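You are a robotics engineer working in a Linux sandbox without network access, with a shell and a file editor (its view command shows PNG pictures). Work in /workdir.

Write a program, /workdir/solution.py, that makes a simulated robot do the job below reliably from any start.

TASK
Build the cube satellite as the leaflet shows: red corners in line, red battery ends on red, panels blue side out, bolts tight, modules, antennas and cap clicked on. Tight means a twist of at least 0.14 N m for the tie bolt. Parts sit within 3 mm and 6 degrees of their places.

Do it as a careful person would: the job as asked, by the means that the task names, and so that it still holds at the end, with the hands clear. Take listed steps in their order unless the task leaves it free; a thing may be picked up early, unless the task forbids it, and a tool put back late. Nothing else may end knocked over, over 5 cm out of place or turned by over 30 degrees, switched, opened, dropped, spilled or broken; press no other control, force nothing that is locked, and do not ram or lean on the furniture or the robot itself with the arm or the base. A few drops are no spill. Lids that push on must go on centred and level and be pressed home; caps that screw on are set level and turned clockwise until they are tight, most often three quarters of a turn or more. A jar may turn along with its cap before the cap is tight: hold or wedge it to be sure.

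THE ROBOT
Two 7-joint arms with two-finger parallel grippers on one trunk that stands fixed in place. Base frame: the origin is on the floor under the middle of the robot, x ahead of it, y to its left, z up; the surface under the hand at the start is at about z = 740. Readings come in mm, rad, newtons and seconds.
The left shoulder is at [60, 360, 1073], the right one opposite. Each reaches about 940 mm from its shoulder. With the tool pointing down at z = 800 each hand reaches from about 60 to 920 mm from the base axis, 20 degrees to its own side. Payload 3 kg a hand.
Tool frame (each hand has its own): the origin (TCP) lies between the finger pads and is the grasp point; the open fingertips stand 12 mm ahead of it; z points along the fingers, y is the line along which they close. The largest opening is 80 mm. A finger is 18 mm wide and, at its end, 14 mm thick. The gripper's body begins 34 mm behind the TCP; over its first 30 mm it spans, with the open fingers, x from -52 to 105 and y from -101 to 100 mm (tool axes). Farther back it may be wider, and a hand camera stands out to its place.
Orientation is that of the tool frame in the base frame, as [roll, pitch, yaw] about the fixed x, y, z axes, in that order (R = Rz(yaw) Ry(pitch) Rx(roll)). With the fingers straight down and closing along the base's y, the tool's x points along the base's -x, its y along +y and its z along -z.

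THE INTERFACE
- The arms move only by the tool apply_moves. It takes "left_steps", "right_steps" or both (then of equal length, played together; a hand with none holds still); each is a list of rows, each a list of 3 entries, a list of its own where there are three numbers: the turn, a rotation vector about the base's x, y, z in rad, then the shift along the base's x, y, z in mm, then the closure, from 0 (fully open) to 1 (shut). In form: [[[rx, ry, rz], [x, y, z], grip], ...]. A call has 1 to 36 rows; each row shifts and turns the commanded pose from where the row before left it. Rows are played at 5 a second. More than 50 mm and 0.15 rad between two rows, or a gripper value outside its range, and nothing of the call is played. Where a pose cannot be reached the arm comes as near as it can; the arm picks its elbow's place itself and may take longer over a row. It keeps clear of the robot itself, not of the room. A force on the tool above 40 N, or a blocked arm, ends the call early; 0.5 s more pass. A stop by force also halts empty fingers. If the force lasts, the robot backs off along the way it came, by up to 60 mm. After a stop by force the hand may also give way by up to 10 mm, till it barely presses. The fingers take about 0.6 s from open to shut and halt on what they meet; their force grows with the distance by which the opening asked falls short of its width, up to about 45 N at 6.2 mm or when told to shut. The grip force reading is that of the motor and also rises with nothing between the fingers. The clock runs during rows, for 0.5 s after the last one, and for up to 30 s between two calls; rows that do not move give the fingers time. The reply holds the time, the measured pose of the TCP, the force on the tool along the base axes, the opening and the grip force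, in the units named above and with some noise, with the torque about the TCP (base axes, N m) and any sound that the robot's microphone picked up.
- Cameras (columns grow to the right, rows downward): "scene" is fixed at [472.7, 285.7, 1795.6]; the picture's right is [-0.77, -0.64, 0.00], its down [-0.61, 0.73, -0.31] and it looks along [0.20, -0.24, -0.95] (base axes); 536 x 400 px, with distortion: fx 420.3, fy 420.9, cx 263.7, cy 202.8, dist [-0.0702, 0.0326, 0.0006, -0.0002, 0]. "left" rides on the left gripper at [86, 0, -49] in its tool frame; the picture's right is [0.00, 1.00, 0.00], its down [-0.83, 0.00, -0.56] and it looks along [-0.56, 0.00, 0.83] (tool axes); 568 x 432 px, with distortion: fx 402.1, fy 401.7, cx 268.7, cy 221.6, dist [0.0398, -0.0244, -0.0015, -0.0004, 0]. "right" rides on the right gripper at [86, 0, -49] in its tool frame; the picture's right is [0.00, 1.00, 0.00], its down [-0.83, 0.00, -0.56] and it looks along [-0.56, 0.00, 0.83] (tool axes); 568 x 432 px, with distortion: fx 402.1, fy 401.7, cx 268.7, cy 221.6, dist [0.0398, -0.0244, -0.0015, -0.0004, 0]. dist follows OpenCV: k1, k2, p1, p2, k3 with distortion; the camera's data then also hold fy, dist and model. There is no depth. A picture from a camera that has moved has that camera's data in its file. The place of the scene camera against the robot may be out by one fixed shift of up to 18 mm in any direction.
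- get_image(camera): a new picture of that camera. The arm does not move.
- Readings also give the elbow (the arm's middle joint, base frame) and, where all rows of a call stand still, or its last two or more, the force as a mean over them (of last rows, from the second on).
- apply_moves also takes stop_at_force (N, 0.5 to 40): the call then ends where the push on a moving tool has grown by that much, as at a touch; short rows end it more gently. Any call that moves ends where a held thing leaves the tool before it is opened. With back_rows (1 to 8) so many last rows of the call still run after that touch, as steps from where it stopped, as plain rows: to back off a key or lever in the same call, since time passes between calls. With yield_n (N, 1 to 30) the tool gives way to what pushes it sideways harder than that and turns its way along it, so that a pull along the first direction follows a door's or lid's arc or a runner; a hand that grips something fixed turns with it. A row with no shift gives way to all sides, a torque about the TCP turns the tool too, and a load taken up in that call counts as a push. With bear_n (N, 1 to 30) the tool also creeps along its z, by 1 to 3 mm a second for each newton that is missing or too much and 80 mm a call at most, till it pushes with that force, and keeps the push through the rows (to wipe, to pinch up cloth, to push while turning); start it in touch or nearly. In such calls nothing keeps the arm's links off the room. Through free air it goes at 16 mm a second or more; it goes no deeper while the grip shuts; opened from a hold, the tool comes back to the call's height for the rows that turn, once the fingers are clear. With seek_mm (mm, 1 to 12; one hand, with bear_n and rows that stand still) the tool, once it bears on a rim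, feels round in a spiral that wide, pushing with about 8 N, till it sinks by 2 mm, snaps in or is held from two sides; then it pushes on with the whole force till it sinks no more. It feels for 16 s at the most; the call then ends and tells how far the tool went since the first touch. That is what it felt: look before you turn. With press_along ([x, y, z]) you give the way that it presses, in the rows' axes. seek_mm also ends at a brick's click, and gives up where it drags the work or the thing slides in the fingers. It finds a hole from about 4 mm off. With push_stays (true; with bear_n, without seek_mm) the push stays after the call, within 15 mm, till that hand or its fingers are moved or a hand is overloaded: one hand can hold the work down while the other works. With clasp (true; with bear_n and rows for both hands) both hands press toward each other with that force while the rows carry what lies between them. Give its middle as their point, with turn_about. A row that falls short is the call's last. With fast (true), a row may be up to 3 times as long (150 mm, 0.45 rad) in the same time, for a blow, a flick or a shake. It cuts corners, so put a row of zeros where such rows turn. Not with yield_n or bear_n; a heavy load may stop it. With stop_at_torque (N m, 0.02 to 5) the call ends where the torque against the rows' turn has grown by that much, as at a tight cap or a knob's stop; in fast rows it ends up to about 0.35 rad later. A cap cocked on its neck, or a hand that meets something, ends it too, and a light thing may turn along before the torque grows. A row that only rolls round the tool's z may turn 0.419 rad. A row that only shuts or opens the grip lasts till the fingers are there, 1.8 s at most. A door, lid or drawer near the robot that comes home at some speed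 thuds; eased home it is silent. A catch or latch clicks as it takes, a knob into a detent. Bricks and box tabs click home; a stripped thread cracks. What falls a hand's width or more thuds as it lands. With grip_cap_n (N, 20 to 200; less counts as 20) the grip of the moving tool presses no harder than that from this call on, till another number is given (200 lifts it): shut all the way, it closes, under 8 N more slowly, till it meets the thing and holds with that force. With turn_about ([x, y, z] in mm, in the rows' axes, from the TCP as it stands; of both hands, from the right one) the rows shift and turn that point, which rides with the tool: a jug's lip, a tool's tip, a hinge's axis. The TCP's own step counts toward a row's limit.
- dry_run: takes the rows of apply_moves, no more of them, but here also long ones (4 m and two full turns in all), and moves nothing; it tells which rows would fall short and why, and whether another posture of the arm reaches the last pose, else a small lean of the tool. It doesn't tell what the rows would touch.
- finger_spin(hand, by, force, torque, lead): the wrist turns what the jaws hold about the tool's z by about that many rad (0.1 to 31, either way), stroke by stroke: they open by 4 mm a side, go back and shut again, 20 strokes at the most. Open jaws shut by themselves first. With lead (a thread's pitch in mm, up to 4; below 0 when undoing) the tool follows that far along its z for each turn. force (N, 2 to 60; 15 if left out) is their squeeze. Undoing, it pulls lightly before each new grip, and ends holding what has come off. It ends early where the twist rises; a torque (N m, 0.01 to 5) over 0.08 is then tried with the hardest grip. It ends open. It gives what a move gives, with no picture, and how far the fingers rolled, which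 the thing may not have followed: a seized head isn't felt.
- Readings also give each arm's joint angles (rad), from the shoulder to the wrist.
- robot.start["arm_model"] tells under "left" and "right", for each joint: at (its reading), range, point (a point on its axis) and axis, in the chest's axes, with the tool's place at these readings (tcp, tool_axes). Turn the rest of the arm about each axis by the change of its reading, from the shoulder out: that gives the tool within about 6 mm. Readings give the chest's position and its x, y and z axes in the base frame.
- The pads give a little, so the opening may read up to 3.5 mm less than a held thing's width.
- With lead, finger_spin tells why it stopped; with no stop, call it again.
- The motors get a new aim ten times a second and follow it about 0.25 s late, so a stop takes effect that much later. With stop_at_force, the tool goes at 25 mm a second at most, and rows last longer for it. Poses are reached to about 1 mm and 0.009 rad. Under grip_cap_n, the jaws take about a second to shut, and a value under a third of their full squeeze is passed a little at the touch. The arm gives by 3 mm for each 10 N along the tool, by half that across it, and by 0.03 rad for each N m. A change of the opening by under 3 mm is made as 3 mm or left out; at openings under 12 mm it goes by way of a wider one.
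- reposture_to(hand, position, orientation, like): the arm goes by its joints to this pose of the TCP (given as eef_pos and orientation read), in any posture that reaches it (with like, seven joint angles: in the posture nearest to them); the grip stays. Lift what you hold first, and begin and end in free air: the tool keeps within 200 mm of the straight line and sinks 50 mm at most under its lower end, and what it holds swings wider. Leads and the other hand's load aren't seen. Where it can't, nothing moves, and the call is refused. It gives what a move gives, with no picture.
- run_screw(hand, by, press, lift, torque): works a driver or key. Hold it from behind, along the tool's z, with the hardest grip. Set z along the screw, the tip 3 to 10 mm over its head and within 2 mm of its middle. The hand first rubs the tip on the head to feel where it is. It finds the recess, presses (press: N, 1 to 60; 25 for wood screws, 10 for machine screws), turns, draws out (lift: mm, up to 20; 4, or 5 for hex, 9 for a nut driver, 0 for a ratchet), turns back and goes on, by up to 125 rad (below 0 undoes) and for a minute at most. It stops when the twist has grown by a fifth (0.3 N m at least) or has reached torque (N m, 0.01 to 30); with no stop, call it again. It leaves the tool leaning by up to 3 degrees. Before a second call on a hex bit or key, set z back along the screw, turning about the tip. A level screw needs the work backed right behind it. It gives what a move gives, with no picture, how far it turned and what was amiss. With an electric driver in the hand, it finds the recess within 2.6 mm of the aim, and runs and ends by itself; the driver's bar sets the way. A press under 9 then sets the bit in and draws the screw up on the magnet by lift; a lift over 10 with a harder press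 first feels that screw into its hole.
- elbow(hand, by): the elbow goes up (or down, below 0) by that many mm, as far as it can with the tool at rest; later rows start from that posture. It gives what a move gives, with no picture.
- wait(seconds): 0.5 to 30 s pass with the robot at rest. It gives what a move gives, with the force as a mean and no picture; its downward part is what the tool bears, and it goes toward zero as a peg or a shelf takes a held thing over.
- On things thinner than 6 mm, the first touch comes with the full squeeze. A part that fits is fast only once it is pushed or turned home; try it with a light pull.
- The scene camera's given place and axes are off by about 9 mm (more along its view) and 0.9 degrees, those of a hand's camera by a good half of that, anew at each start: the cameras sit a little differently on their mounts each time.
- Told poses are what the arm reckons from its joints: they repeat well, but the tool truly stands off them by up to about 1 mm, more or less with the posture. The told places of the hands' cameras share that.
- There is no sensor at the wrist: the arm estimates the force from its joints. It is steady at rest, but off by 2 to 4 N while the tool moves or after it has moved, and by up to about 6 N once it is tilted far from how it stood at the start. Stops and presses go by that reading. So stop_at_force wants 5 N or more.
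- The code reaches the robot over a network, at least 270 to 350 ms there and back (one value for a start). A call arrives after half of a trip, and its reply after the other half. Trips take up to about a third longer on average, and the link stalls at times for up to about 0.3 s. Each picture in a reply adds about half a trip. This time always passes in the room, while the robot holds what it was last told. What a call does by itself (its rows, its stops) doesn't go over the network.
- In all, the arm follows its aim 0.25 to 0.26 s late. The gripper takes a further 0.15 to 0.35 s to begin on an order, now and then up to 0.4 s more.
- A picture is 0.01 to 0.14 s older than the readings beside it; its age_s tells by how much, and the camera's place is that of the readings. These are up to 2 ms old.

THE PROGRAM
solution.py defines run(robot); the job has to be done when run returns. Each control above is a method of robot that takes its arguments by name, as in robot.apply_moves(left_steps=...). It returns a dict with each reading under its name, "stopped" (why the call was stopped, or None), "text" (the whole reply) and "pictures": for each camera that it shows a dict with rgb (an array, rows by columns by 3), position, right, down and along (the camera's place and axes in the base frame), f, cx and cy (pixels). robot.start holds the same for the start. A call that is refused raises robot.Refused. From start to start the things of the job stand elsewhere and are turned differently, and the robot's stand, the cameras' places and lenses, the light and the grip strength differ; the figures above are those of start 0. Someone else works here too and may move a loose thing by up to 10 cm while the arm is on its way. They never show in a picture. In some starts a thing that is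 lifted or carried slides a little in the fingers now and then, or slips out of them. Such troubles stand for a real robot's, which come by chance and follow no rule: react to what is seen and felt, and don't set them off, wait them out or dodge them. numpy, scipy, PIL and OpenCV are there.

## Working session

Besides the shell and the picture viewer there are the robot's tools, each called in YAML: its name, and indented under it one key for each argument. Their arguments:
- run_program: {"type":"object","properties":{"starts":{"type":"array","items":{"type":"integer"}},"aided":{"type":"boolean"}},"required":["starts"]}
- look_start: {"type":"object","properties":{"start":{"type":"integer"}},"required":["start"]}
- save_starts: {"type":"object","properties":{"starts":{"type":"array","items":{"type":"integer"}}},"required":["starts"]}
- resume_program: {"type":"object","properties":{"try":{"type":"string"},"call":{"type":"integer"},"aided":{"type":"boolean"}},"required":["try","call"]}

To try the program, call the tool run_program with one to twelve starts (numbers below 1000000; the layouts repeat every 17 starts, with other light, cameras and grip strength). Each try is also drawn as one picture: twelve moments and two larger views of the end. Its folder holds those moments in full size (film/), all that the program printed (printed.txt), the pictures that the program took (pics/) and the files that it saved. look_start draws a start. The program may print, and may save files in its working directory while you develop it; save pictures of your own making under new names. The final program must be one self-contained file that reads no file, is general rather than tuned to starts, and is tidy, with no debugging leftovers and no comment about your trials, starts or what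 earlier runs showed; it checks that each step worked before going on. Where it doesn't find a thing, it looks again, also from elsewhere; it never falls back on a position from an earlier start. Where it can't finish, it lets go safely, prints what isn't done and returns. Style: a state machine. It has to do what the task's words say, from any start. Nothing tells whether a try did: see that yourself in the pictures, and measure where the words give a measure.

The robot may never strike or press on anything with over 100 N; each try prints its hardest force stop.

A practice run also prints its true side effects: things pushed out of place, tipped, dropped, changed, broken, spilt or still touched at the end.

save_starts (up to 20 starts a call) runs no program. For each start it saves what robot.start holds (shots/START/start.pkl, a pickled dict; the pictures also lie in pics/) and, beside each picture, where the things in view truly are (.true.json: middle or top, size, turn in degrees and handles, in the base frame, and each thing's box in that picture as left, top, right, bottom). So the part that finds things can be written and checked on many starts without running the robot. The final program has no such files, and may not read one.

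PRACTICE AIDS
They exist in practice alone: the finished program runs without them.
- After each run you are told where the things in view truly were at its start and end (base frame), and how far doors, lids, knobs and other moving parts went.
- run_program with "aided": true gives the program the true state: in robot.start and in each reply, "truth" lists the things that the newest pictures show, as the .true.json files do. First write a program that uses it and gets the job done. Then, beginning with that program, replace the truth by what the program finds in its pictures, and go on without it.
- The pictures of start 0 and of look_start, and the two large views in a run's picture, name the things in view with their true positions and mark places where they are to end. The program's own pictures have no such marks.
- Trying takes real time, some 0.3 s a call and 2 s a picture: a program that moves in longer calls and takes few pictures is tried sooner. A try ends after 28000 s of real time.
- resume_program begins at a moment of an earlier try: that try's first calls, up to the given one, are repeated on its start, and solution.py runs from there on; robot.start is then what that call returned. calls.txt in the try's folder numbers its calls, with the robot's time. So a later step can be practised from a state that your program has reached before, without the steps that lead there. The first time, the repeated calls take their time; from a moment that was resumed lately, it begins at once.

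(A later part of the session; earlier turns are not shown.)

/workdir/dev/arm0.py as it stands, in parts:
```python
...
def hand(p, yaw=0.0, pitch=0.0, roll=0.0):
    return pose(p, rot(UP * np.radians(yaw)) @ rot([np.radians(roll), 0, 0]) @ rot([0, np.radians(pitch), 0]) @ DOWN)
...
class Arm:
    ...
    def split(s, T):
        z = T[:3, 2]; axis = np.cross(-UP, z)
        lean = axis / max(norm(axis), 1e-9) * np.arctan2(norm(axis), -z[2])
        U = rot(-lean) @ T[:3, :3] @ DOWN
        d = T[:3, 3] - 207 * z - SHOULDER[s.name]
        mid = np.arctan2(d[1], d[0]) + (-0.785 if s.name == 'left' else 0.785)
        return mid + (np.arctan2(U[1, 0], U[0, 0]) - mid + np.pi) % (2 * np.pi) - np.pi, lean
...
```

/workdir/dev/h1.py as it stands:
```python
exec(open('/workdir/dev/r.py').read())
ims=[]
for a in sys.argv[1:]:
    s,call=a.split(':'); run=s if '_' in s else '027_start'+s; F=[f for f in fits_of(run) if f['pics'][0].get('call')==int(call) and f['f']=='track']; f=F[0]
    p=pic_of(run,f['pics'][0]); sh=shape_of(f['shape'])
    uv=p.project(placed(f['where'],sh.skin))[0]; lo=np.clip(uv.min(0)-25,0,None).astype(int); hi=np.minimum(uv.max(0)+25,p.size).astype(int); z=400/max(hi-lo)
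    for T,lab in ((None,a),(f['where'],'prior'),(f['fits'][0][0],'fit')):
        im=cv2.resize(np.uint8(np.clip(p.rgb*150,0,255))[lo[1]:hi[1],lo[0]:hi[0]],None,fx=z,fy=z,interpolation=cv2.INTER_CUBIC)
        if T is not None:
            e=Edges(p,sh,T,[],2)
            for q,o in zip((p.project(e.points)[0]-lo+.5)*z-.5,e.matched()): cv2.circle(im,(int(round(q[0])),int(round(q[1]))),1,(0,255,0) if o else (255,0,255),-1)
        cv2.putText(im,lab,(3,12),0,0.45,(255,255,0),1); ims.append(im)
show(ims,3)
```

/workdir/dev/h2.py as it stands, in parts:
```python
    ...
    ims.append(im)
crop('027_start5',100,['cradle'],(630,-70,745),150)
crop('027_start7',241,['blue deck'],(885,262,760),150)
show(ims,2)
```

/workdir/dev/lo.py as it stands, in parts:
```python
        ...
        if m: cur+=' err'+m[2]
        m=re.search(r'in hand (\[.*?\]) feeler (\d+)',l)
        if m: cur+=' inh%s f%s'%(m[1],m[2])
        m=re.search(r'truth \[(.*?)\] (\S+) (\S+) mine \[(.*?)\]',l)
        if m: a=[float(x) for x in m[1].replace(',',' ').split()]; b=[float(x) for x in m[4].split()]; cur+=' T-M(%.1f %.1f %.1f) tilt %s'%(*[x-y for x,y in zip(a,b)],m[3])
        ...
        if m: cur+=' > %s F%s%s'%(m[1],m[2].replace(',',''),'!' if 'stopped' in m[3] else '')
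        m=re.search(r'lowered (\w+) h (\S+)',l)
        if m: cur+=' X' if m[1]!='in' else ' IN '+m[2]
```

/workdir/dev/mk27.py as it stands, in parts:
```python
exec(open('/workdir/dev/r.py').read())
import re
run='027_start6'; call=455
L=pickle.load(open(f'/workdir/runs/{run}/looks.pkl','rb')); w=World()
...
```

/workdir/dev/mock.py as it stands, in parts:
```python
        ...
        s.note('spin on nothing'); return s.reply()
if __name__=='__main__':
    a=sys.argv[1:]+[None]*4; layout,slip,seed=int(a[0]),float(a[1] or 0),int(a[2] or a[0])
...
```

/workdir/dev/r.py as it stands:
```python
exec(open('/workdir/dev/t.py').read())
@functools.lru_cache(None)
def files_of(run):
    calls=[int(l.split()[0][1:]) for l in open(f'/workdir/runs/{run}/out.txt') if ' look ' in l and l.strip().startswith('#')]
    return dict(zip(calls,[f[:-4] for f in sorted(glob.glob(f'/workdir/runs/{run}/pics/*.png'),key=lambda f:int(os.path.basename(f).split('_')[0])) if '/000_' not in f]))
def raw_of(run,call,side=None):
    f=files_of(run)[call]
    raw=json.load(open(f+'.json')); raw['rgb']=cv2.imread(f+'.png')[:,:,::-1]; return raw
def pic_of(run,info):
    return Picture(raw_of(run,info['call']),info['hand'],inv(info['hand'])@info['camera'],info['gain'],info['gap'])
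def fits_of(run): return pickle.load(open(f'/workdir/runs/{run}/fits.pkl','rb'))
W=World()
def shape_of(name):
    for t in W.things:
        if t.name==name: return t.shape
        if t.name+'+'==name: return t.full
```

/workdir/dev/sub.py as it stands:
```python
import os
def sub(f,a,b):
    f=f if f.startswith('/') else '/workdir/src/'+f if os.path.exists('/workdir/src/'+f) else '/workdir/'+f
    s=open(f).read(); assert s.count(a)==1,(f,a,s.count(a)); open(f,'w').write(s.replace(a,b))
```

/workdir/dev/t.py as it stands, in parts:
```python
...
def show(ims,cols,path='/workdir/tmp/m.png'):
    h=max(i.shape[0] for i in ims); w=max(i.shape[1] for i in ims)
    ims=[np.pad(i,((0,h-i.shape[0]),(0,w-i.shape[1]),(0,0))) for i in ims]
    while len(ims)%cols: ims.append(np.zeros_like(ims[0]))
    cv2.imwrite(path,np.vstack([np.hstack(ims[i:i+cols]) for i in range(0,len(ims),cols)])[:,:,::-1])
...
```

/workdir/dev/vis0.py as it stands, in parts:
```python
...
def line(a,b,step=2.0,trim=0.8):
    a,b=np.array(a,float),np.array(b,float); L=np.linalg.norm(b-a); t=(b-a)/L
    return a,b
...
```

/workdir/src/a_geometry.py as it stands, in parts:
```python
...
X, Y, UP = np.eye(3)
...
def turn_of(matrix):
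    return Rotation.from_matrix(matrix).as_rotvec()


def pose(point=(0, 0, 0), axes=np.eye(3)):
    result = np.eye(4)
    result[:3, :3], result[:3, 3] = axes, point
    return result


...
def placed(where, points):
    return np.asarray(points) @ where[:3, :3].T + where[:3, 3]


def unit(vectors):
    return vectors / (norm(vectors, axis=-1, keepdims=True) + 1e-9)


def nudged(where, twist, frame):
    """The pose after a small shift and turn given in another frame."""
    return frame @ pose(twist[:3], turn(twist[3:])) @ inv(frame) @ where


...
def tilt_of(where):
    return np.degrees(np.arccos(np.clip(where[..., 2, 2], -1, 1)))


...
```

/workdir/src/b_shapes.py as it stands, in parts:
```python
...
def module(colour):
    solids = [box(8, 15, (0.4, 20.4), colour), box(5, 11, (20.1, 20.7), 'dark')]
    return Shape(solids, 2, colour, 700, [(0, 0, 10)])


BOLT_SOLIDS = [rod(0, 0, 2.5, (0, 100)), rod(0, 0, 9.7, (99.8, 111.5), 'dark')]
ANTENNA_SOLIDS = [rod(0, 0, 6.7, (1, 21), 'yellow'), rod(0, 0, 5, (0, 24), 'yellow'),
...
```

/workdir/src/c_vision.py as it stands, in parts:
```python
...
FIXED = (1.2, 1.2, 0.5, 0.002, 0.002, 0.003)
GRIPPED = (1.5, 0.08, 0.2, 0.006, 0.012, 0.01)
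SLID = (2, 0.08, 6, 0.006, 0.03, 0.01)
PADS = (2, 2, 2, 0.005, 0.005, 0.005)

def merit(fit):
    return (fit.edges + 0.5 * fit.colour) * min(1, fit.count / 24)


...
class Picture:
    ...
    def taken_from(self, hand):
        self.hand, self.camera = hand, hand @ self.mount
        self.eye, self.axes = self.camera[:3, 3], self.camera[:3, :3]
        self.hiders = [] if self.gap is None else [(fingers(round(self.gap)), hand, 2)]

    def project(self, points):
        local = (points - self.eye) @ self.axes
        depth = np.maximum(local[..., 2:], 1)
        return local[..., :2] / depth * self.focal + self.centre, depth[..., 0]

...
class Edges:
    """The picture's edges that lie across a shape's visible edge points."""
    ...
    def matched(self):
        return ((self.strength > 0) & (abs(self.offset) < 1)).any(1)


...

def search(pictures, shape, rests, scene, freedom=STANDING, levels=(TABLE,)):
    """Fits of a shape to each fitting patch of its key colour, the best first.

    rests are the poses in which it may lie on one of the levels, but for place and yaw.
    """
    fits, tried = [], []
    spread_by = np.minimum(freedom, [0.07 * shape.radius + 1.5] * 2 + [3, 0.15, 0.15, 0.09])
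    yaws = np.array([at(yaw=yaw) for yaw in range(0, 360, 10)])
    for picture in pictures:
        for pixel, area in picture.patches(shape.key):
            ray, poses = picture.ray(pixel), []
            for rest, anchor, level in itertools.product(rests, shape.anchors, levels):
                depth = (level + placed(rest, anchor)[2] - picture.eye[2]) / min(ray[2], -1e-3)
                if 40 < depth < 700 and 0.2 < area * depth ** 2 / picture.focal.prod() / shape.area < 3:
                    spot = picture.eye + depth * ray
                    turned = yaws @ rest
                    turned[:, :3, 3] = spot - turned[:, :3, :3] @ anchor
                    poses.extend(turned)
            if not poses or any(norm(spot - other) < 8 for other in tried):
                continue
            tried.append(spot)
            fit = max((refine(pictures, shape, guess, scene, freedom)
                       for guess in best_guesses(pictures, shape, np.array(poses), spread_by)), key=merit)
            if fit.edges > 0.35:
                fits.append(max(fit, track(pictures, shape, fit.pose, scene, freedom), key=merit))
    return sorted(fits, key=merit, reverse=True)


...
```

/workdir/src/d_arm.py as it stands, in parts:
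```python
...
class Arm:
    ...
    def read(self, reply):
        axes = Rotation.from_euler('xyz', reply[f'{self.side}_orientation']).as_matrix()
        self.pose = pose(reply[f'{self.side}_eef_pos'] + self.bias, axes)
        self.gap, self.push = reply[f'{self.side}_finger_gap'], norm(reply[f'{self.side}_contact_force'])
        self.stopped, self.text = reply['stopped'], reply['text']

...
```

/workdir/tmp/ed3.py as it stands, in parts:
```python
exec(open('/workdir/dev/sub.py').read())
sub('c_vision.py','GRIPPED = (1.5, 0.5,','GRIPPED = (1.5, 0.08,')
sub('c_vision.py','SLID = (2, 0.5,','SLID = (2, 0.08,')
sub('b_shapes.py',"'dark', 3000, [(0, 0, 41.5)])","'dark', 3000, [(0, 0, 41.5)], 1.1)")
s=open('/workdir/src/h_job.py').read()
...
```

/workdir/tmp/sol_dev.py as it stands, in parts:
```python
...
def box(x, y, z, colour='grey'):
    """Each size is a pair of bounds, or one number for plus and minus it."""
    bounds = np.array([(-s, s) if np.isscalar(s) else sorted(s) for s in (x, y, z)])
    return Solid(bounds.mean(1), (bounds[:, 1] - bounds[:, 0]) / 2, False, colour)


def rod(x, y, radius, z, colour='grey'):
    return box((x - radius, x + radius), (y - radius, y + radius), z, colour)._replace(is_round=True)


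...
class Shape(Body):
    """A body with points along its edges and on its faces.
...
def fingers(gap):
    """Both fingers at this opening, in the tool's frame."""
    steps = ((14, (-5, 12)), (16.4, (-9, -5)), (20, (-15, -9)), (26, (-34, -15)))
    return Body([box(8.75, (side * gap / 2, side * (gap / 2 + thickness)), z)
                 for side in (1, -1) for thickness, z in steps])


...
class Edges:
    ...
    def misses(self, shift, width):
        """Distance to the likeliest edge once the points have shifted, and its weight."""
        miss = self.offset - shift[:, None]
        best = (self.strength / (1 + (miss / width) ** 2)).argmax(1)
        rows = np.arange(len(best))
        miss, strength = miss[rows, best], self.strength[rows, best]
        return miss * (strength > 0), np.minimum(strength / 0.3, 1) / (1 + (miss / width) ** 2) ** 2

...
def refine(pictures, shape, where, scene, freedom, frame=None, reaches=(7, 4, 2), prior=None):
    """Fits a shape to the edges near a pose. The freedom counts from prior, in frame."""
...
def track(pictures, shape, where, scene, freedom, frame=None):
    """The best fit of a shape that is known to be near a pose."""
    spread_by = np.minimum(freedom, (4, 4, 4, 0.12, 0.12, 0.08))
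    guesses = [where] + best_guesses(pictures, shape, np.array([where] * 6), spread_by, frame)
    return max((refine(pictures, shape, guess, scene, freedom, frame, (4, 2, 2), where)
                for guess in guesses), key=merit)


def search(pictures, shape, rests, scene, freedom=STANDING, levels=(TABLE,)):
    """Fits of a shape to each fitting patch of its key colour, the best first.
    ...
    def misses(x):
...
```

```bash
cd /workdir; python3 dev/h1.py 7:146 6:138 5:153; cat dev/t.py
```

```text
import pickle,glob,json,time,sys,os
for f in sorted(glob.glob('/workdir/src/[a-y]_*.py')): exec(compile(open(f).read(),f,'exec'))
np.set_printoptions(precision=2,suppress=True,linewidth=200)
def told(raw): return pose(raw['position'],np.array([raw['right'],raw['down'],raw['along']]).T)
def gain_of(raw):
    m=np.median(raw['rgb'][::4,::4].reshape(-1,3),axis=0); g=np.array([1,.97,.91])/m; return g/g.mean()
def mk(raw,gap=80,mount=MOUNT,off=0,gain=None):
    return Picture(raw,shifted(told(raw)@inv(MOUNT),-np.array(off)*np.ones(3)),mount,gain_of(raw) if gain is None else gain,gap)
def over(p,items,scene=[],z=3,pad=15,label='',size=None):
    pts=[];ok=[]
    for sh,T in items:
        e=Edges(p,sh,T,scene,2); pts.append(p.project(e.points)[0]); ok.append(e.matched())
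    uv=np.vstack(pts); ok=np.concatenate(ok)
    if len(uv)==0 or pad>500: lo,hi=np.array([0,0]),p.size
    else: lo=np.clip(uv.min(0)-pad,0,None).astype(int); hi=np.minimum(uv.max(0)+pad,p.size).astype(int)
    if size: z=size/max(hi-lo)
    im=cv2.resize(np.uint8(np.clip(p.rgb*150,0,255))[lo[1]:hi[1],lo[0]:hi[0]],None,fx=z,fy=z,interpolation=cv2.INTER_CUBIC)
    for q,o in zip((uv-lo+.5)*z-.5,ok): cv2.circle(im,(int(round(q[0])),int(round(q[1]))),1,(0,255,0) if o else (255,0,255),-1)
    im=np.ascontiguousarray(im[::-1,::-1]); cv2.putText(im,label,(3,12),0,0.45,(255,255,0),1); return im
def show(ims,cols,path='/workdir/tmp/m.png'):
    h=max(i.shape[0] for i in ims); w=max(i.shape[1] for i in ims)
    ims=[np.pad(i,((0,h-i.shape[0]),(0,w-i.shape[1]),(0,0))) for i in ims]
    while len(ims)%cols: ims.append(np.zeros_like(ims[0]))
    cv2.imwrite(path,np.vstack([np.hstack(ims[i:i+cols]) for i in range(0,len(ims),cols)])[:,:,::-1])
def fs(f): return 'none' if f.pose is None else '%s yaw %.1f tilt %.1f e %.2f c %.2f n %d'%(f.pose[:3,3],yaw_of(f.pose),tilt_of(f.pose),f.edges,f.colour,f.count)
```

View /workdir/tmp/m.png

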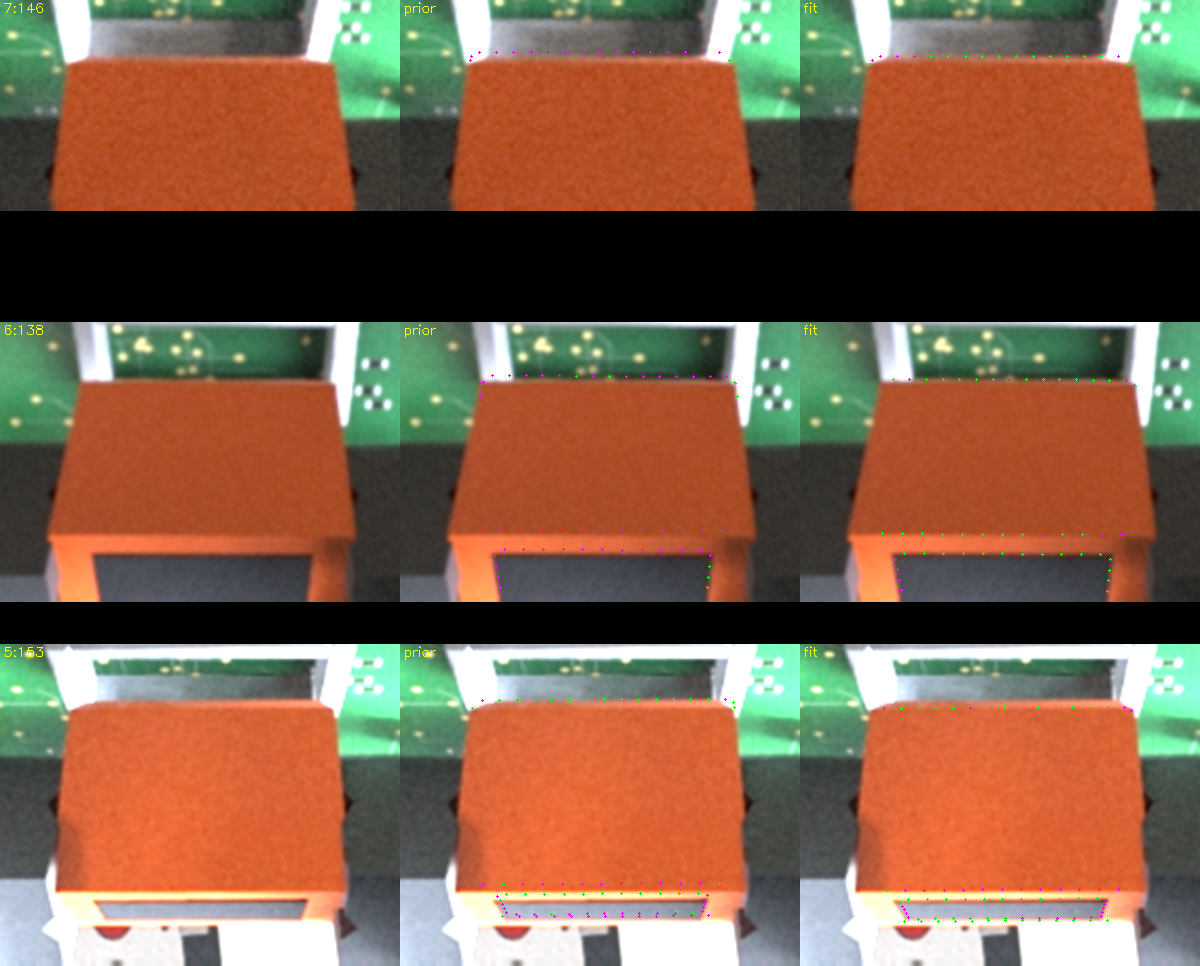

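```bash
cd /workdir; cat > dev/ih.py <<'E'
exec(open('/workdir/dev/r.py').read())
import re
def cases(run,pat):
    F=fits_of(run); out=[]; cur=None
    for l in open(f'/workdir/runs/{run}/out.txt'):
        if l[:1].isupper():
            cur=None
            if l.startswith('ALIGN') and re.search(pat,l): cur=dict(run=run,name=' '.join(l.split()[6:]),err=np.zeros(3),truth=None); out.append(cur)
            if l.startswith('LOWER') and out and 'res' not in out[-1]: cur=out[-1]
            continue
        if cur is None: continue
        m=re.search(r'\[(\d+)\] track (\S+)',l)
        if m and m[2]!='None' and 'f' not in cur and F[int(m[1])]['shape']==cur['name']: cur['f']=F[int(m[1])]
        m=re.search(r'track None.* e(\S+) .*d\[(.*?)\]',l)
        if m: cur['err']=np.array(m[2].split(),float)
        m=re.search(r'feeler (\d+)',l)
        if m: cur['feeler']=int(m[1])
        m=re.search(r'truth \[(.*?)\] (\S+) (\S+) mine',l)
        if m: cur['truth']=np.array(m[1].replace(',',' ').split(),float); cur['tilt']=float(m[3])
        m=re.search(r'lowered (\w+)',l)
        if m: cur['res']=m[1]
    return [c for c in out if 'f' in c]
def load(c):
    f=c['f']; p=pic_of(c['run'],f['pics'][0]); part=[t for t in W.parts if t.name==c['name']][0]
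    scene=[(shape_of(n),T) for n,T in f['scene'] if n]
    return p,part,f['where'],scene
def frame_of(p):
    closing=p.hand[:3,1]; fr=pose(p.hand[:3,3],np.transpose([np.cross(closing,UP),closing,UP])); fr[:3,:3]=Rotation.from_matrix(fr[:3,:3]).as_matrix(); return fr
def res(c,p,part,T):
    if c['truth'] is None: return np.full(3,np.nan)
    return (c['truth']+c['err']-placed(T,part.shape.centre))@frame_of(p)[:3,:3]
def rel(p,part,T,T0):
    fr=frame_of(p); L=inv(fr)@T@inv(T0)@fr; return L[:3,3],np.degrees(turn_of(L[:3,:3]))
R27=['027_start3','027_start5','027_start6','027_start7']
E
cat > dev/i1.py <<'E'
exec(open('/workdir/dev/ih.py').read())
for run in R27:
  for c in cases(run,'orange|purple'):
    if c['feeler']>1: continue
    p,part,T0,scene=load(c); p.hiders=[(fingers(round(p.gap+6)),p.hand,2)]; col=c['name'].split()[0]
    s='%s %s f%d l%3.0f prior %s'%(run[-1],col[0],c['feeler'],np.degrees(np.arcsin(p.hand[2,0])),res(c,p,part,T0).round(1))
    best=[]
    for foot in (0.4,1.0,1.6):
        sh=Shape([box(8,15,(foot,20.4),col), box(5,11,(20.1,20.7),'dark')],1.5,col)
        f=track([p],sh,T0,scene,(3,.5,3,.01,.002,.01),frame_of(p)); s+=' | %s e%.2f'%(res(c,p,part,f.pose).round(1),f.edges)
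    print(s,f.count)
E
python3 dev/i1.py
```

```text
3 o f0 l-10 prior [ 0.4 -0.3  1.1] | [ 0.9 -0.3  0.9] e0.74 | [ 0.6 -0.3  0.6] e0.93 | [ 0.7 -0.3  1.1] e0.83 41
3 o f1 l-10 prior [ 0.5 -0.2  0.2] | [ 0.8 -0.2 -1. ] e0.88 | [ 0.8 -0.2 -0.4] e0.93 | [ 0.9 -0.2  0.1] e0.88 41
3 p f0 l  0 prior [-0.6 -0.7  0.5] | [-0.1 -0.7 -1.2] e1.00 | [-0.1 -0.7 -0.6] e1.00 | [ 0.1 -0.7 -0.1] e0.95 44
3 p f1 l  0 prior [-0.2  0.3  1.1] | [ 0.1  0.3 -0.5] e0.93 | [0.2 0.3 0. ] e0.93 | [0.4 0.3 0.5] e0.95 44
5 o f0 l-20 prior [-1.5 -0.4  0. ] | [-2.1 -0.4 -0.6] e0.78 | [-0.3 -0.3 -0.9] e0.87 | [ 1.  -0.3 -1. ] e0.75 153
5 o f1 l-20 prior [-1.5 -1.1 -0.2] | [-2.  -1.  -0.9] e0.79 | [-0.2 -0.9 -1.1] e0.86 | [-0.3 -0.9 -1.2] e0.75 152
5 p f0 l -0 prior [-1.1 -0.8  1. ] | [-0.1 -0.9 -1.4] e0.91 | [-0.1 -0.9 -1.3] e0.95 | [ 0.1 -0.9 -1.1] e0.72 93
5 p f1 l  0 prior [-1.2 -0.7 -0.8] | [-0.2 -0.7 -1.4] e0.95 | [ 0.  -0.7 -1.5] e0.91 | [-0.2 -0.7 -1.4] e0.77 91
6 o f0 l  0 prior [-0.3 -0.3  0.9] | [ 0.5 -0.3 -0.2] e0.85 | [ 1.1 -0.3 -0.4] e0.82 | [ 0.9 -0.3 -0.3] e0.76 107
6 o f1 l  0 prior [-1.3 -0.2  0.4] | [-0.5 -0.2 -0.7] e0.79 | [ 0.  -0.2 -0.9] e0.83 | [-0.  -0.2 -0.8] e0.75 107
6 o f0 l -0 prior [-0.1  0.1 -0. ] | [ 0.3  0.1 -0.4] e0.74 | [ 0.1  0.1 -0.3] e0.93 | [ 0.7  0.1 -0.5] e0.88 107
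6 o f0 l  0 prior [-0.4  0.1 -0.7] | [-0.7  0.2 -1. ] e0.81 | [-0.2  0.2 -1.1] e0.60 | [-0.4  0.2 -1. ] e0.66 107
6 p f0 l-10 prior [-1.5  0.   1.3] | [ 0.3  0.1 -0.6] e0.94 | [ 0.3  0.1 -0.6] e0.90 | [ 0.2  0.1 -0.5] e0.86 105
6 p f1 l-10 prior [-1.5  0.1 -1. ] | [-0.4  0.1 -1.4] e0.85 | [ 0.1  0.1 -1.6] e0.93 | [-0.2  0.2 -1.5] e0.81 105
7 o f0 l-10 prior [-1.4 -0.4  1.1] | [ 1.  -0.4 -0.8] e0.83 | [ 1.  -0.5 -0.2] e0.83 | [ 1.1 -0.5 -0.3] e0.79 42
7 o f1 l-10 prior [-0.9 -0.1  1.1] | [ 1.5 -0.1 -0.4] e0.81 | [ 1.6 -0.1 -0.5] e0.95 | [ 1.6 -0.2  0.1] e0.95 42
7 o f0 l-10 prior [-2.6  0.3  0.5] | [-0.4  0.2 -1.3] e0.88 | [-0.4  0.2 -0.7] e0.90 | [-0.3  0.2 -0.1] e0.91 44
7 o f0 l -0 prior [ 0.3 -0.  -0.7] | [ 0.8 -0.1 -1.5] e0.89 | [ 0.9 -0.1 -0.9] e0.96 | [ 0.9 -0.1 -0.3] e0.92 48
7 p f0 l 10 prior [ 0.8 -0.   0. ] | [ 1.1 -0.  -0.9] e0.83 | [ 1.7  0.  -1.3] e0.91 | [ 1.3 -0.  -0.2] e0.81 70
7 p f1 l 10 prior [ 0.8 -0.2  0. ] | [ 1.1 -0.2 -1. ] e0.87 | [ 1.8 -0.2 -1.4] e0.90 | [ 1.6 -0.2 -0.5] e0.74 70
```

```bash
cd /workdir; python3 - <<'E'
exec(open('/workdir/dev/sub.py').read())
sub('c_vision.py','fingers(round(self.gap)), hand, 2)','fingers(round(self.gap) + 6), hand, 2)')
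sub('b_shapes.py','''    solids = [box(8, 15, (0.4, 20.4), colour), box(5, 11, (20.1, 20.7), 'dark')]
    return Shape(solids, 2, colour, 700, [(0, 0, 10)])''','''    solids = [box(8, 15, (1, 20.3), colour), box(5, 11, (20, 20.6), 'dark')]
    return Shape(solids, 2, colour, 700, [(0, 0, 10)])''')
E
cat > dev/i2.py <<'E'
exec(open('/workdir/dev/ih.py').read())
def crop(p,sh,T0,Ts,lab,size=380):
    uv=p.project(placed(T0,sh.skin))[0]; lo=np.clip(uv.min(0)-25,0,None).astype(int); hi=np.minimum(uv.max(0)+25,p.size).astype(int); z=size/max(hi-lo); out=[]
    for T in Ts:
        im=cv2.resize(np.uint8(np.clip(p.rgb*150,0,255))[lo[1]:hi[1],lo[0]:hi[0]],None,fx=z,fy=z,interpolation=cv2.INTER_CUBIC)
        if T is not None:
            e=Edges(p,sh,T,[],2)
            for q,o in zip((p.project(e.points)[0]-lo+.5)*z-.5,e.matched()): cv2.circle(im,(int(round(q[0])),int(round(q[1]))),1,(0,255,0) if o else (255,0,255),-1)
        cv2.putText(im,lab,(3,12),0,0.45,(255,255,0),1); out.append(im)
    return out
if __name__=='__main__':
  ims=[]
  for run in R27:
    for c in cases(run,'bolt')[::2]:
        p,part,T0,scene=load(c); ims+=crop(p,part.shape,T0,[T0],'%s:%d'%(run[-1],c['f']['pics'][0]['call']))
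  show(ims,5)
E
python3 dev/i2.py
```

```text
(no output)
```

View /workdir/tmp/m.png

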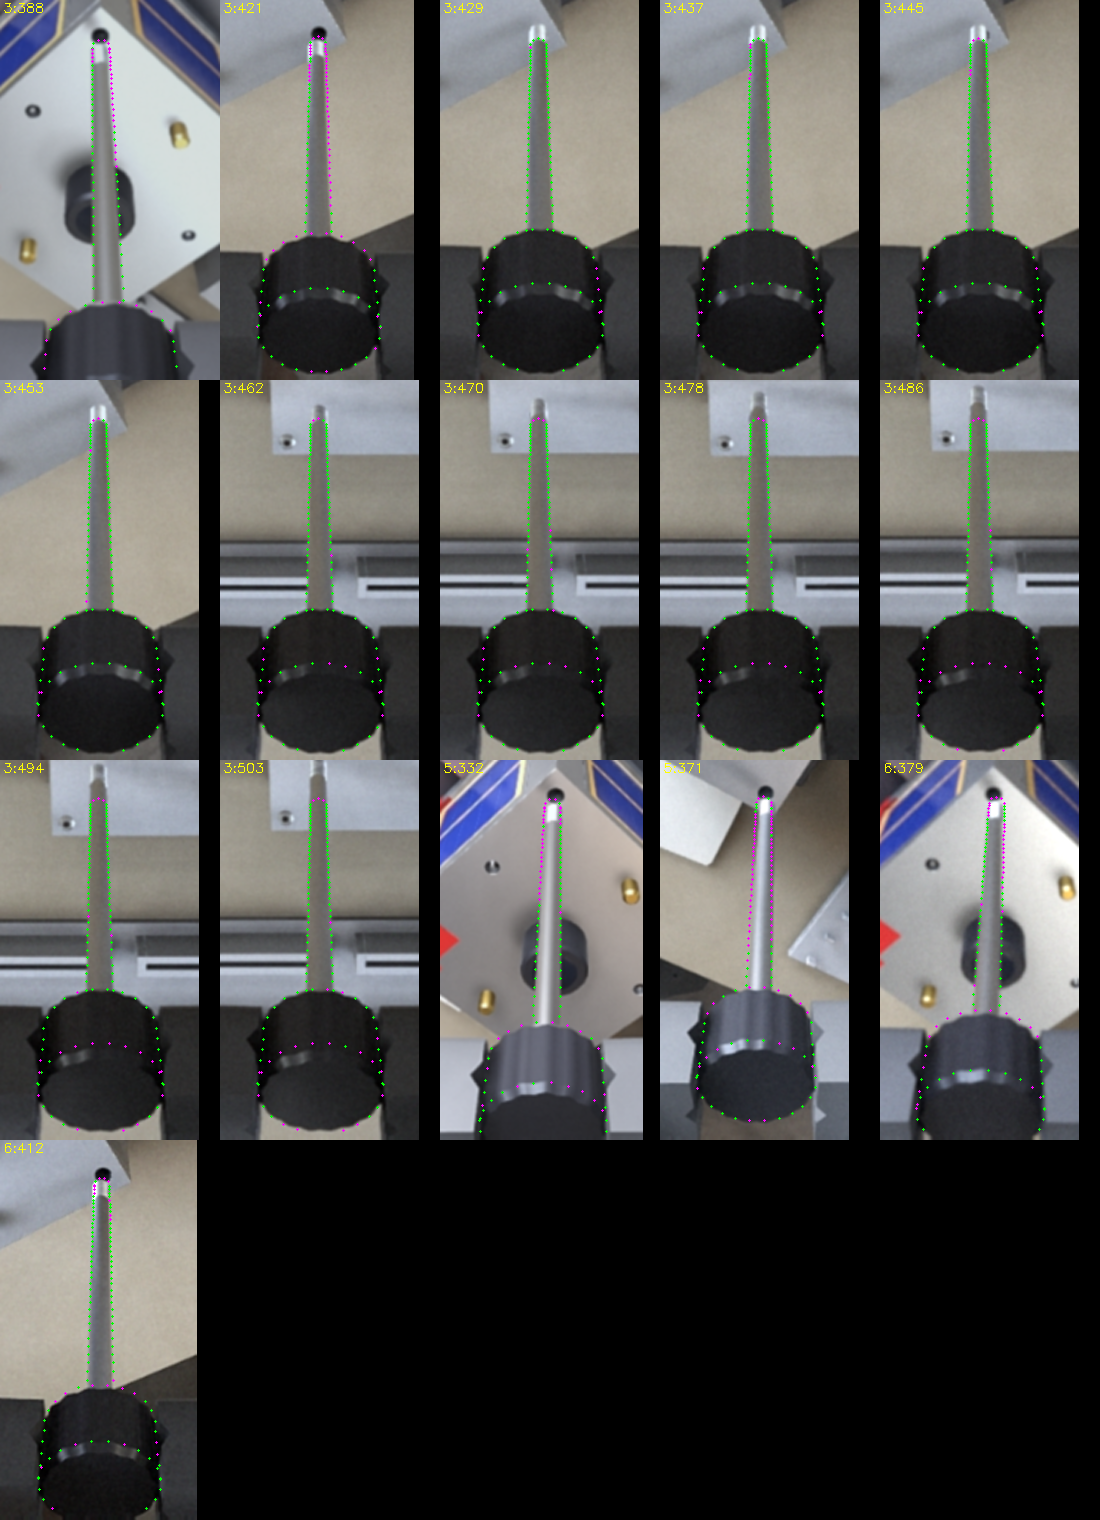

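```bash
cd /workdir; cat > dev/i3.py <<'E'
exec(open('/workdir/dev/ih.py').read())
C=[c for run in R27 for c in cases(run,'bolt') if c['feeler']==0 and c['f']['pics'][0]['call'] not in range(425,520) or (run!='027_start3' and c['feeler']==0)]
D=[load(c) for c in C]; print(len(D))
def score(z0,z1,r,t,rs=2.5):
    sh=Shape([rod(0,0,rs,(0,100)),rod(0,0,rs,(0,t),'bright'),rod(0,0,r,(z0,z1),'dark')],2.5); S=[];Z=[]
    for c,(p,part,T0,scene) in zip(C,D):
        f=refine([p],sh,T0,scene,(1,.3,1,.015,.02,.01),frame_of(p),(4,2,2)); e=Edges(p,sh,f.pose,scene,2); S.append(e.misses(np.zeros(len(e.points)),1)[1].mean()); Z.append(np.r_[rel(p,part,f.pose,T0)[0],rel(p,part,f.pose,T0)[1][1]])
    return np.mean(S).round(3),np.mean(Z,0),np.std(Z,0)
for a in [(99.8,111.5,9.7,9),(100.5,111.5,9.7,9),(100.5,111,9.7,9),(100,111,9.7,9),(101,111,9.7,9),(100.5,111.5,9.9,9),(100.5,111.5,9.5,9),(100.5,111.5,9.7,8),(100.5,111.5,9.7,10),(100.5,111.5,9.7,7),(100.5,111.5,9.7,9,2.4),(100.5,111.5,9.7,9,2.3)]: print(a,*score(*a))
E
python3 dev/i3.py
```

```text
12
(99.8, 111.5, 9.7, 9) 0.665 [ 0.22 -0.04  0.   -0.15] [0.12 0.06 0.21 0.33]
(100.5, 111.5, 9.7, 9) 0.693 [ 0.05 -0.03 -0.07 -0.25] [0.14 0.05 0.17 0.33]
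(100.5, 111, 9.7, 9) 0.671 [ 0.13 -0.03  0.12 -0.17] [0.14 0.06 0.18 0.33]
(100, 111, 9.7, 9) 0.694 [ 0.24 -0.03  0.2  -0.1 ] [0.16 0.06 0.16 0.34]
(101, 111, 9.7, 9) 0.654 [ 0.08 -0.03 -0.01 -0.23] [0.18 0.06 0.27 0.34]
(100.5, 111.5, 9.9, 9) 0.682 [ 0.28 -0.04 -0.11 -0.14] [0.14 0.06 0.25 0.33]
(100.5, 111.5, 9.5, 9) 0.672 [-0.13 -0.03 -0.05 -0.34] [0.16 0.05 0.17 0.34]
(100.5, 111.5, 9.7, 8) 0.692 [ 0.05 -0.03 -0.08 -0.25] [0.15 0.05 0.17 0.33]
(100.5, 111.5, 9.7, 10) 0.692 [ 0.05 -0.03 -0.07 -0.26] [0.15 0.05 0.18 0.33]
(100.5, 111.5, 9.7, 7) 0.692 [ 0.05 -0.03 -0.08 -0.26] [0.15 0.05 0.17 0.33]
(100.5, 111.5, 9.7, 9, 2.4) 0.711 [-0.   -0.02 -0.02 -0.2 ] [0.15 0.05 0.17 0.34]
(100.5, 111.5, 9.7, 9, 2.3) 0.665 [-0.04 -0.    0.02 -0.13] [0.16 0.04 0.16 0.34]
```

```bash
cd /workdir; python3 - <<'E'
exec(open('/workdir/dev/sub.py').read())
sub('b_shapes.py',"BOLT_SOLIDS = [rod(0, 0, 2.5, (0, 100)), rod(0, 0, 9.7, (99.8, 111.5), 'dark')]","BOLT_SOLIDS = [rod(0, 0, 2.42, (0, 9), 'thread'), rod(0, 0, 2.42, (9, 101)), rod(0, 0, 9.7, (100.3, 111.3), 'dark')]")
sub('c_vision.py','''GRIPPED = (1.5, 0.08, 0.2, 0.006, 0.012, 0.01)
SLID = (2, 0.08, 6, 0.006, 0.03, 0.01)
''','''GRIPPED = (0.6, 0.1, 0.6, 0.012, 0.008, 0.01)
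''')
sub('c_vision.py','''def search(pictures,''','''def in_fingers(picture, shape, expected, scene):
    """The best fit of a held thing. It may have slid down between the pads, or swung about their line."""
    closing = unit(picture.hand[:3, 1] * (1, 1, 0))
    frame = pose(picture.hand[:3, 3], np.transpose([np.cross(closing, UP), closing, UP]))
    points = placed(expected, shape.skin)
    swings = np.radians(np.linspace(-8, 8, 2 * int(norm(points - frame[:3, 3], axis=1).max() / 22) + 1))
    starts = [nudged(expected, np.array([0, 0, slide, 0, swing, 0]), frame)
              for slide in (2, 0, -2, -4, -6, -8) for swing in swings - swings.mean()]
    fits = [refine([picture], shape, start, scene, GRIPPED, frame, (4, 2, 2)) for start in starts]
    return max(fits, key=lambda fit: merit(fit) - 0.03 * np.sqrt(norm(placed(fit.pose, shape.skin) - points, axis=1).mean()))


def search(pictures,''')
E
cat > dev/i4.py <<'E'
exec(open('/workdir/dev/ih.py').read())
pat=sys.argv[1]; maxf=int(sys.argv[2]); runs=sys.argv[3:] or R27
for run in runs:
  for c in cases(run,pat):
    if c['feeler']>maxf: continue
    p,part,T0,scene=load(c); t=time.time(); f=in_fingers(p,part.shape,T0,scene); d,a=rel(p,part,f.pose,T0)
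    print('%s:%d %s f%d l%3.0f prior %s fit %s d %s a %s tilt %.1f/%s e%.2f c%.2f n%d %s'%(run[-1],c['f']['pics'][0]['call'],c['name'][:3],c['feeler'],np.degrees(np.arcsin(p.hand[2,0])),res(c,p,part,T0).round(1),res(c,p,part,f.pose).round(1),d.round(1)[::2],a.round(1)[:2],tilt_of(f.pose),c.get('tilt'),f.edges,f.colour,f.count,c.get('res','')[:2]))
print(time.time()-t)
E
python3 dev/i4.py "panel" 1
```

```text
3:207 pan f0 l 36 prior [-1.1  0.1 -0.7] fit [-2.7  0.9  7.3] d [ 0. -8.] a [-0.8 -2.7] tilt 3.0/1.0 e0.89 c0.50 n178 in
3:227 pan f0 l  6 prior [ 0.3 -0.1  0.4] fit [ 0.4 -0.6  0.4] d [-0.1 -0.1] a [ 0.8 -0. ] tilt 1.1/3.0 e0.56 c0.50 n84 BL
3:231 pan f1 l  7 prior [-0.6  0.2  0.6] fit [-0.6 -0.3  2.1] d [ 0.1 -1.5] a [0.8 0.2] tilt 1.2/2.0 e0.58 c0.50 n103 BL
3:268 pan f0 l  6 prior [-0.4  1.3 -0.1] fit [-0.8  0.9 -2.4] d [0.3 2.3] a [ 0.7 -0.2] tilt 1.2/3.0 e0.65 c0.50 n77 
3:270 pan f0 l  6 prior [ 0.7  1.4 -4.7] fit [ 0.1  1.1 -0.6] d [-0.6 -4. ] a [ 0.6 -2.5] tilt 2.2/3.0 e0.92 c0.50 n85 BL
3:274 pan f0 l  6 prior [ 1.   1.  -4.7] fit [ 0.6  0.6 -4.3] d [-0.7 -0.3] a [ 0.6 -2.3] tilt 2.6/3.0 e0.87 c0.50 n77 BL
3:278 pan f1 l  6 prior [ 2.2  1.3 -4. ] fit [ 0.6  1.1 -1.8] d [-0.9 -2.1] a [ 0.4 -4.9] tilt 4.3/4.0 e0.79 c0.50 n81 
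3:280 pan f1 l  8 prior [0.2 0.9 0.6] fit [-0.2  0.8 -0.2] d [-0.7  0.8] a [ 0.2 -2.1] tilt 2.6/3.0 e0.86 c0.50 n105 BL
3:304 pan f0 l  6 prior [-0.4  0.1 -0.3] fit [-0.4 -0.1 -0.6] d [-0.2  0.3] a [ 0.4 -0.2] tilt 0.5/1.0 e0.91 c0.50 n82 in
3:320 pan f0 l 36 prior [0.8 0.2 0. ] fit [ 0.5  0.2 -0.3] d [0.2 0.3] a [-0.1 -0.2] tilt 0.3/0.0 e0.83 c0.00 n340 in
3:337 pan f0 l 24 prior [0.3 0.4 0.5] fit [-1.5  0.5  2.7] d [-0.  -2.1] a [-0.1 -3.2] tilt 3.2/4.0 e0.64 c0.50 n132 
3:339 pan f0 l 28 prior [-0.1 -0.5 -0.3] fit [-0.  -0.6 -0.5] d [-0.2  0.3] a [ 0.2 -0.1] tilt 0.3/1.0 e0.88 c0.50 n131 in
3:356 pan f0 l 12 prior [0.  0.6 0. ] fit [-0.9  0.4  1.4] d [-0.1 -1.4] a [ 0.3 -1.9] tilt 1.7/2.0 e0.67 c0.50 n132 in
5:225 pan f0 l 36 prior [ 1.3  1.  -0.8] fit [ 1.2  0.8 -2.8] d [0.1 2.1] a [0.4 0. ] tilt 0.3/0.0 e0.98 c0.50 n44 in
5:245 pan f0 l  6 prior [-1.1 -0.1 -0.2] fit [-0.2 -0.2 -0.3] d [0.3 0.1] a [0.2 2.1] tilt 2.1/1.0 e0.75 c0.50 n110 in
5:261 pan f0 l 36 prior [1.  0.9 0.9] fit [ 1.   0.9 -0.1] d [-0.1  1. ] a [-0.  -0.2] tilt 0.2/1.0 e0.83 c0.00 n340 in
5:280 pan f0 l 24 prior [ 1.8 -0.6 -0. ] fit [ 2.  -0.4 -0.2] d [0.1 0.2] a [-0.3  0.6] tilt 0.8/2.0 e0.60 c0.50 n131 in
5:298 pan f0 l 12 prior [0.4 0.3 0.2] fit [-2.   0.4  1.5] d [-0.1 -1.2] a [-0.2 -4.3] tilt 4.3/5.0 e0.56 c0.50 n131 in
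6:277 pan f0 l 36 prior [-0.4 -0.4  0.1] fit [-0.3 -0.6 -2. ] d [-0.1  2. ] a [0.5 0. ] tilt 0.4/1.0 e0.83 c0.50 n69 in
6:297 pan f0 l  6 prior [-1.2  0.1  0.4] fit [-0.   0.  -1.2] d [-0.8  1.5] a [0.2 0.6] tilt 0.8/1.0 e0.97 c0.50 n76 in
6:313 pan f0 l 36 prior [-0.  -0.8 -2.9] fit [-0.  -0.7 -1.7] d [ 0.1 -1.2] a [-0.   0.2] tilt 0.4/0.0 e0.89 c0.00 n340 in
6:330 pan f0 l 24 prior [-0.2  0.1 -0.1] fit [ 0.   0.3 -2. ] d [-0.   1.9] a [-0.3  0.4] tilt 0.4/1.0 e0.65 c0.50 n99 in
6:347 pan f0 l 12 prior [-1.4 -0.3  0.9] fit [-1.4 -0.2 -1.3] d [-0.   2.2] a [-0.1 -0.1] tilt 0.1/2.0 e0.51 c0.50 n76 in
7:295 pan f0 l 36 prior [1.3 0.3 0.2] fit [ 1.2  0.1 -1.8] d [0.1 2. ] a [ 0.3 -0. ] tilt 0.3/2.0 e0.62 c0.50 n65 in
7:315 pan f0 l  6 prior [0.7 0.2 0.5] fit [1.1 0.1 0.3] d [-0.5  0.2] a [ 0.2 -0.1] tilt 0.5/1.0 e0.92 c0.50 n76 BL
7:319 pan f1 l  6 prior [ 0.5 -0.6  0.5] fit [ 1.  -0.7  0.5] d [-0.5 -0. ] a [0.1 0.1] tilt 0.3/1.0 e0.91 c0.50 n76 BL
0.670665979385376
```

```bash
cd /workdir; cat > dev/i5.py <<'E'
exec(open('/workdir/dev/i2.py').read().split("if __name__")[0])
ims=[]
for a in sys.argv[2:]:
    s,call=a.split(':'); run=s if '_' in s else '027_start'+s
    c=[c for c in cases(run,'.') if c['f']['pics'][0]['call']==int(call)][0]; p,part,T0,scene=load(c)
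    ims+=crop(p,part.shape,T0,[T0,in_fingers(p,part.shape,T0,scene).pose][:int(sys.argv[1])],a,400)
show(ims,4)
E
python3 dev/i5.py 2 3:207 3:227 5:298 3:337 6:347 7:295
```

```text
(no output)
```

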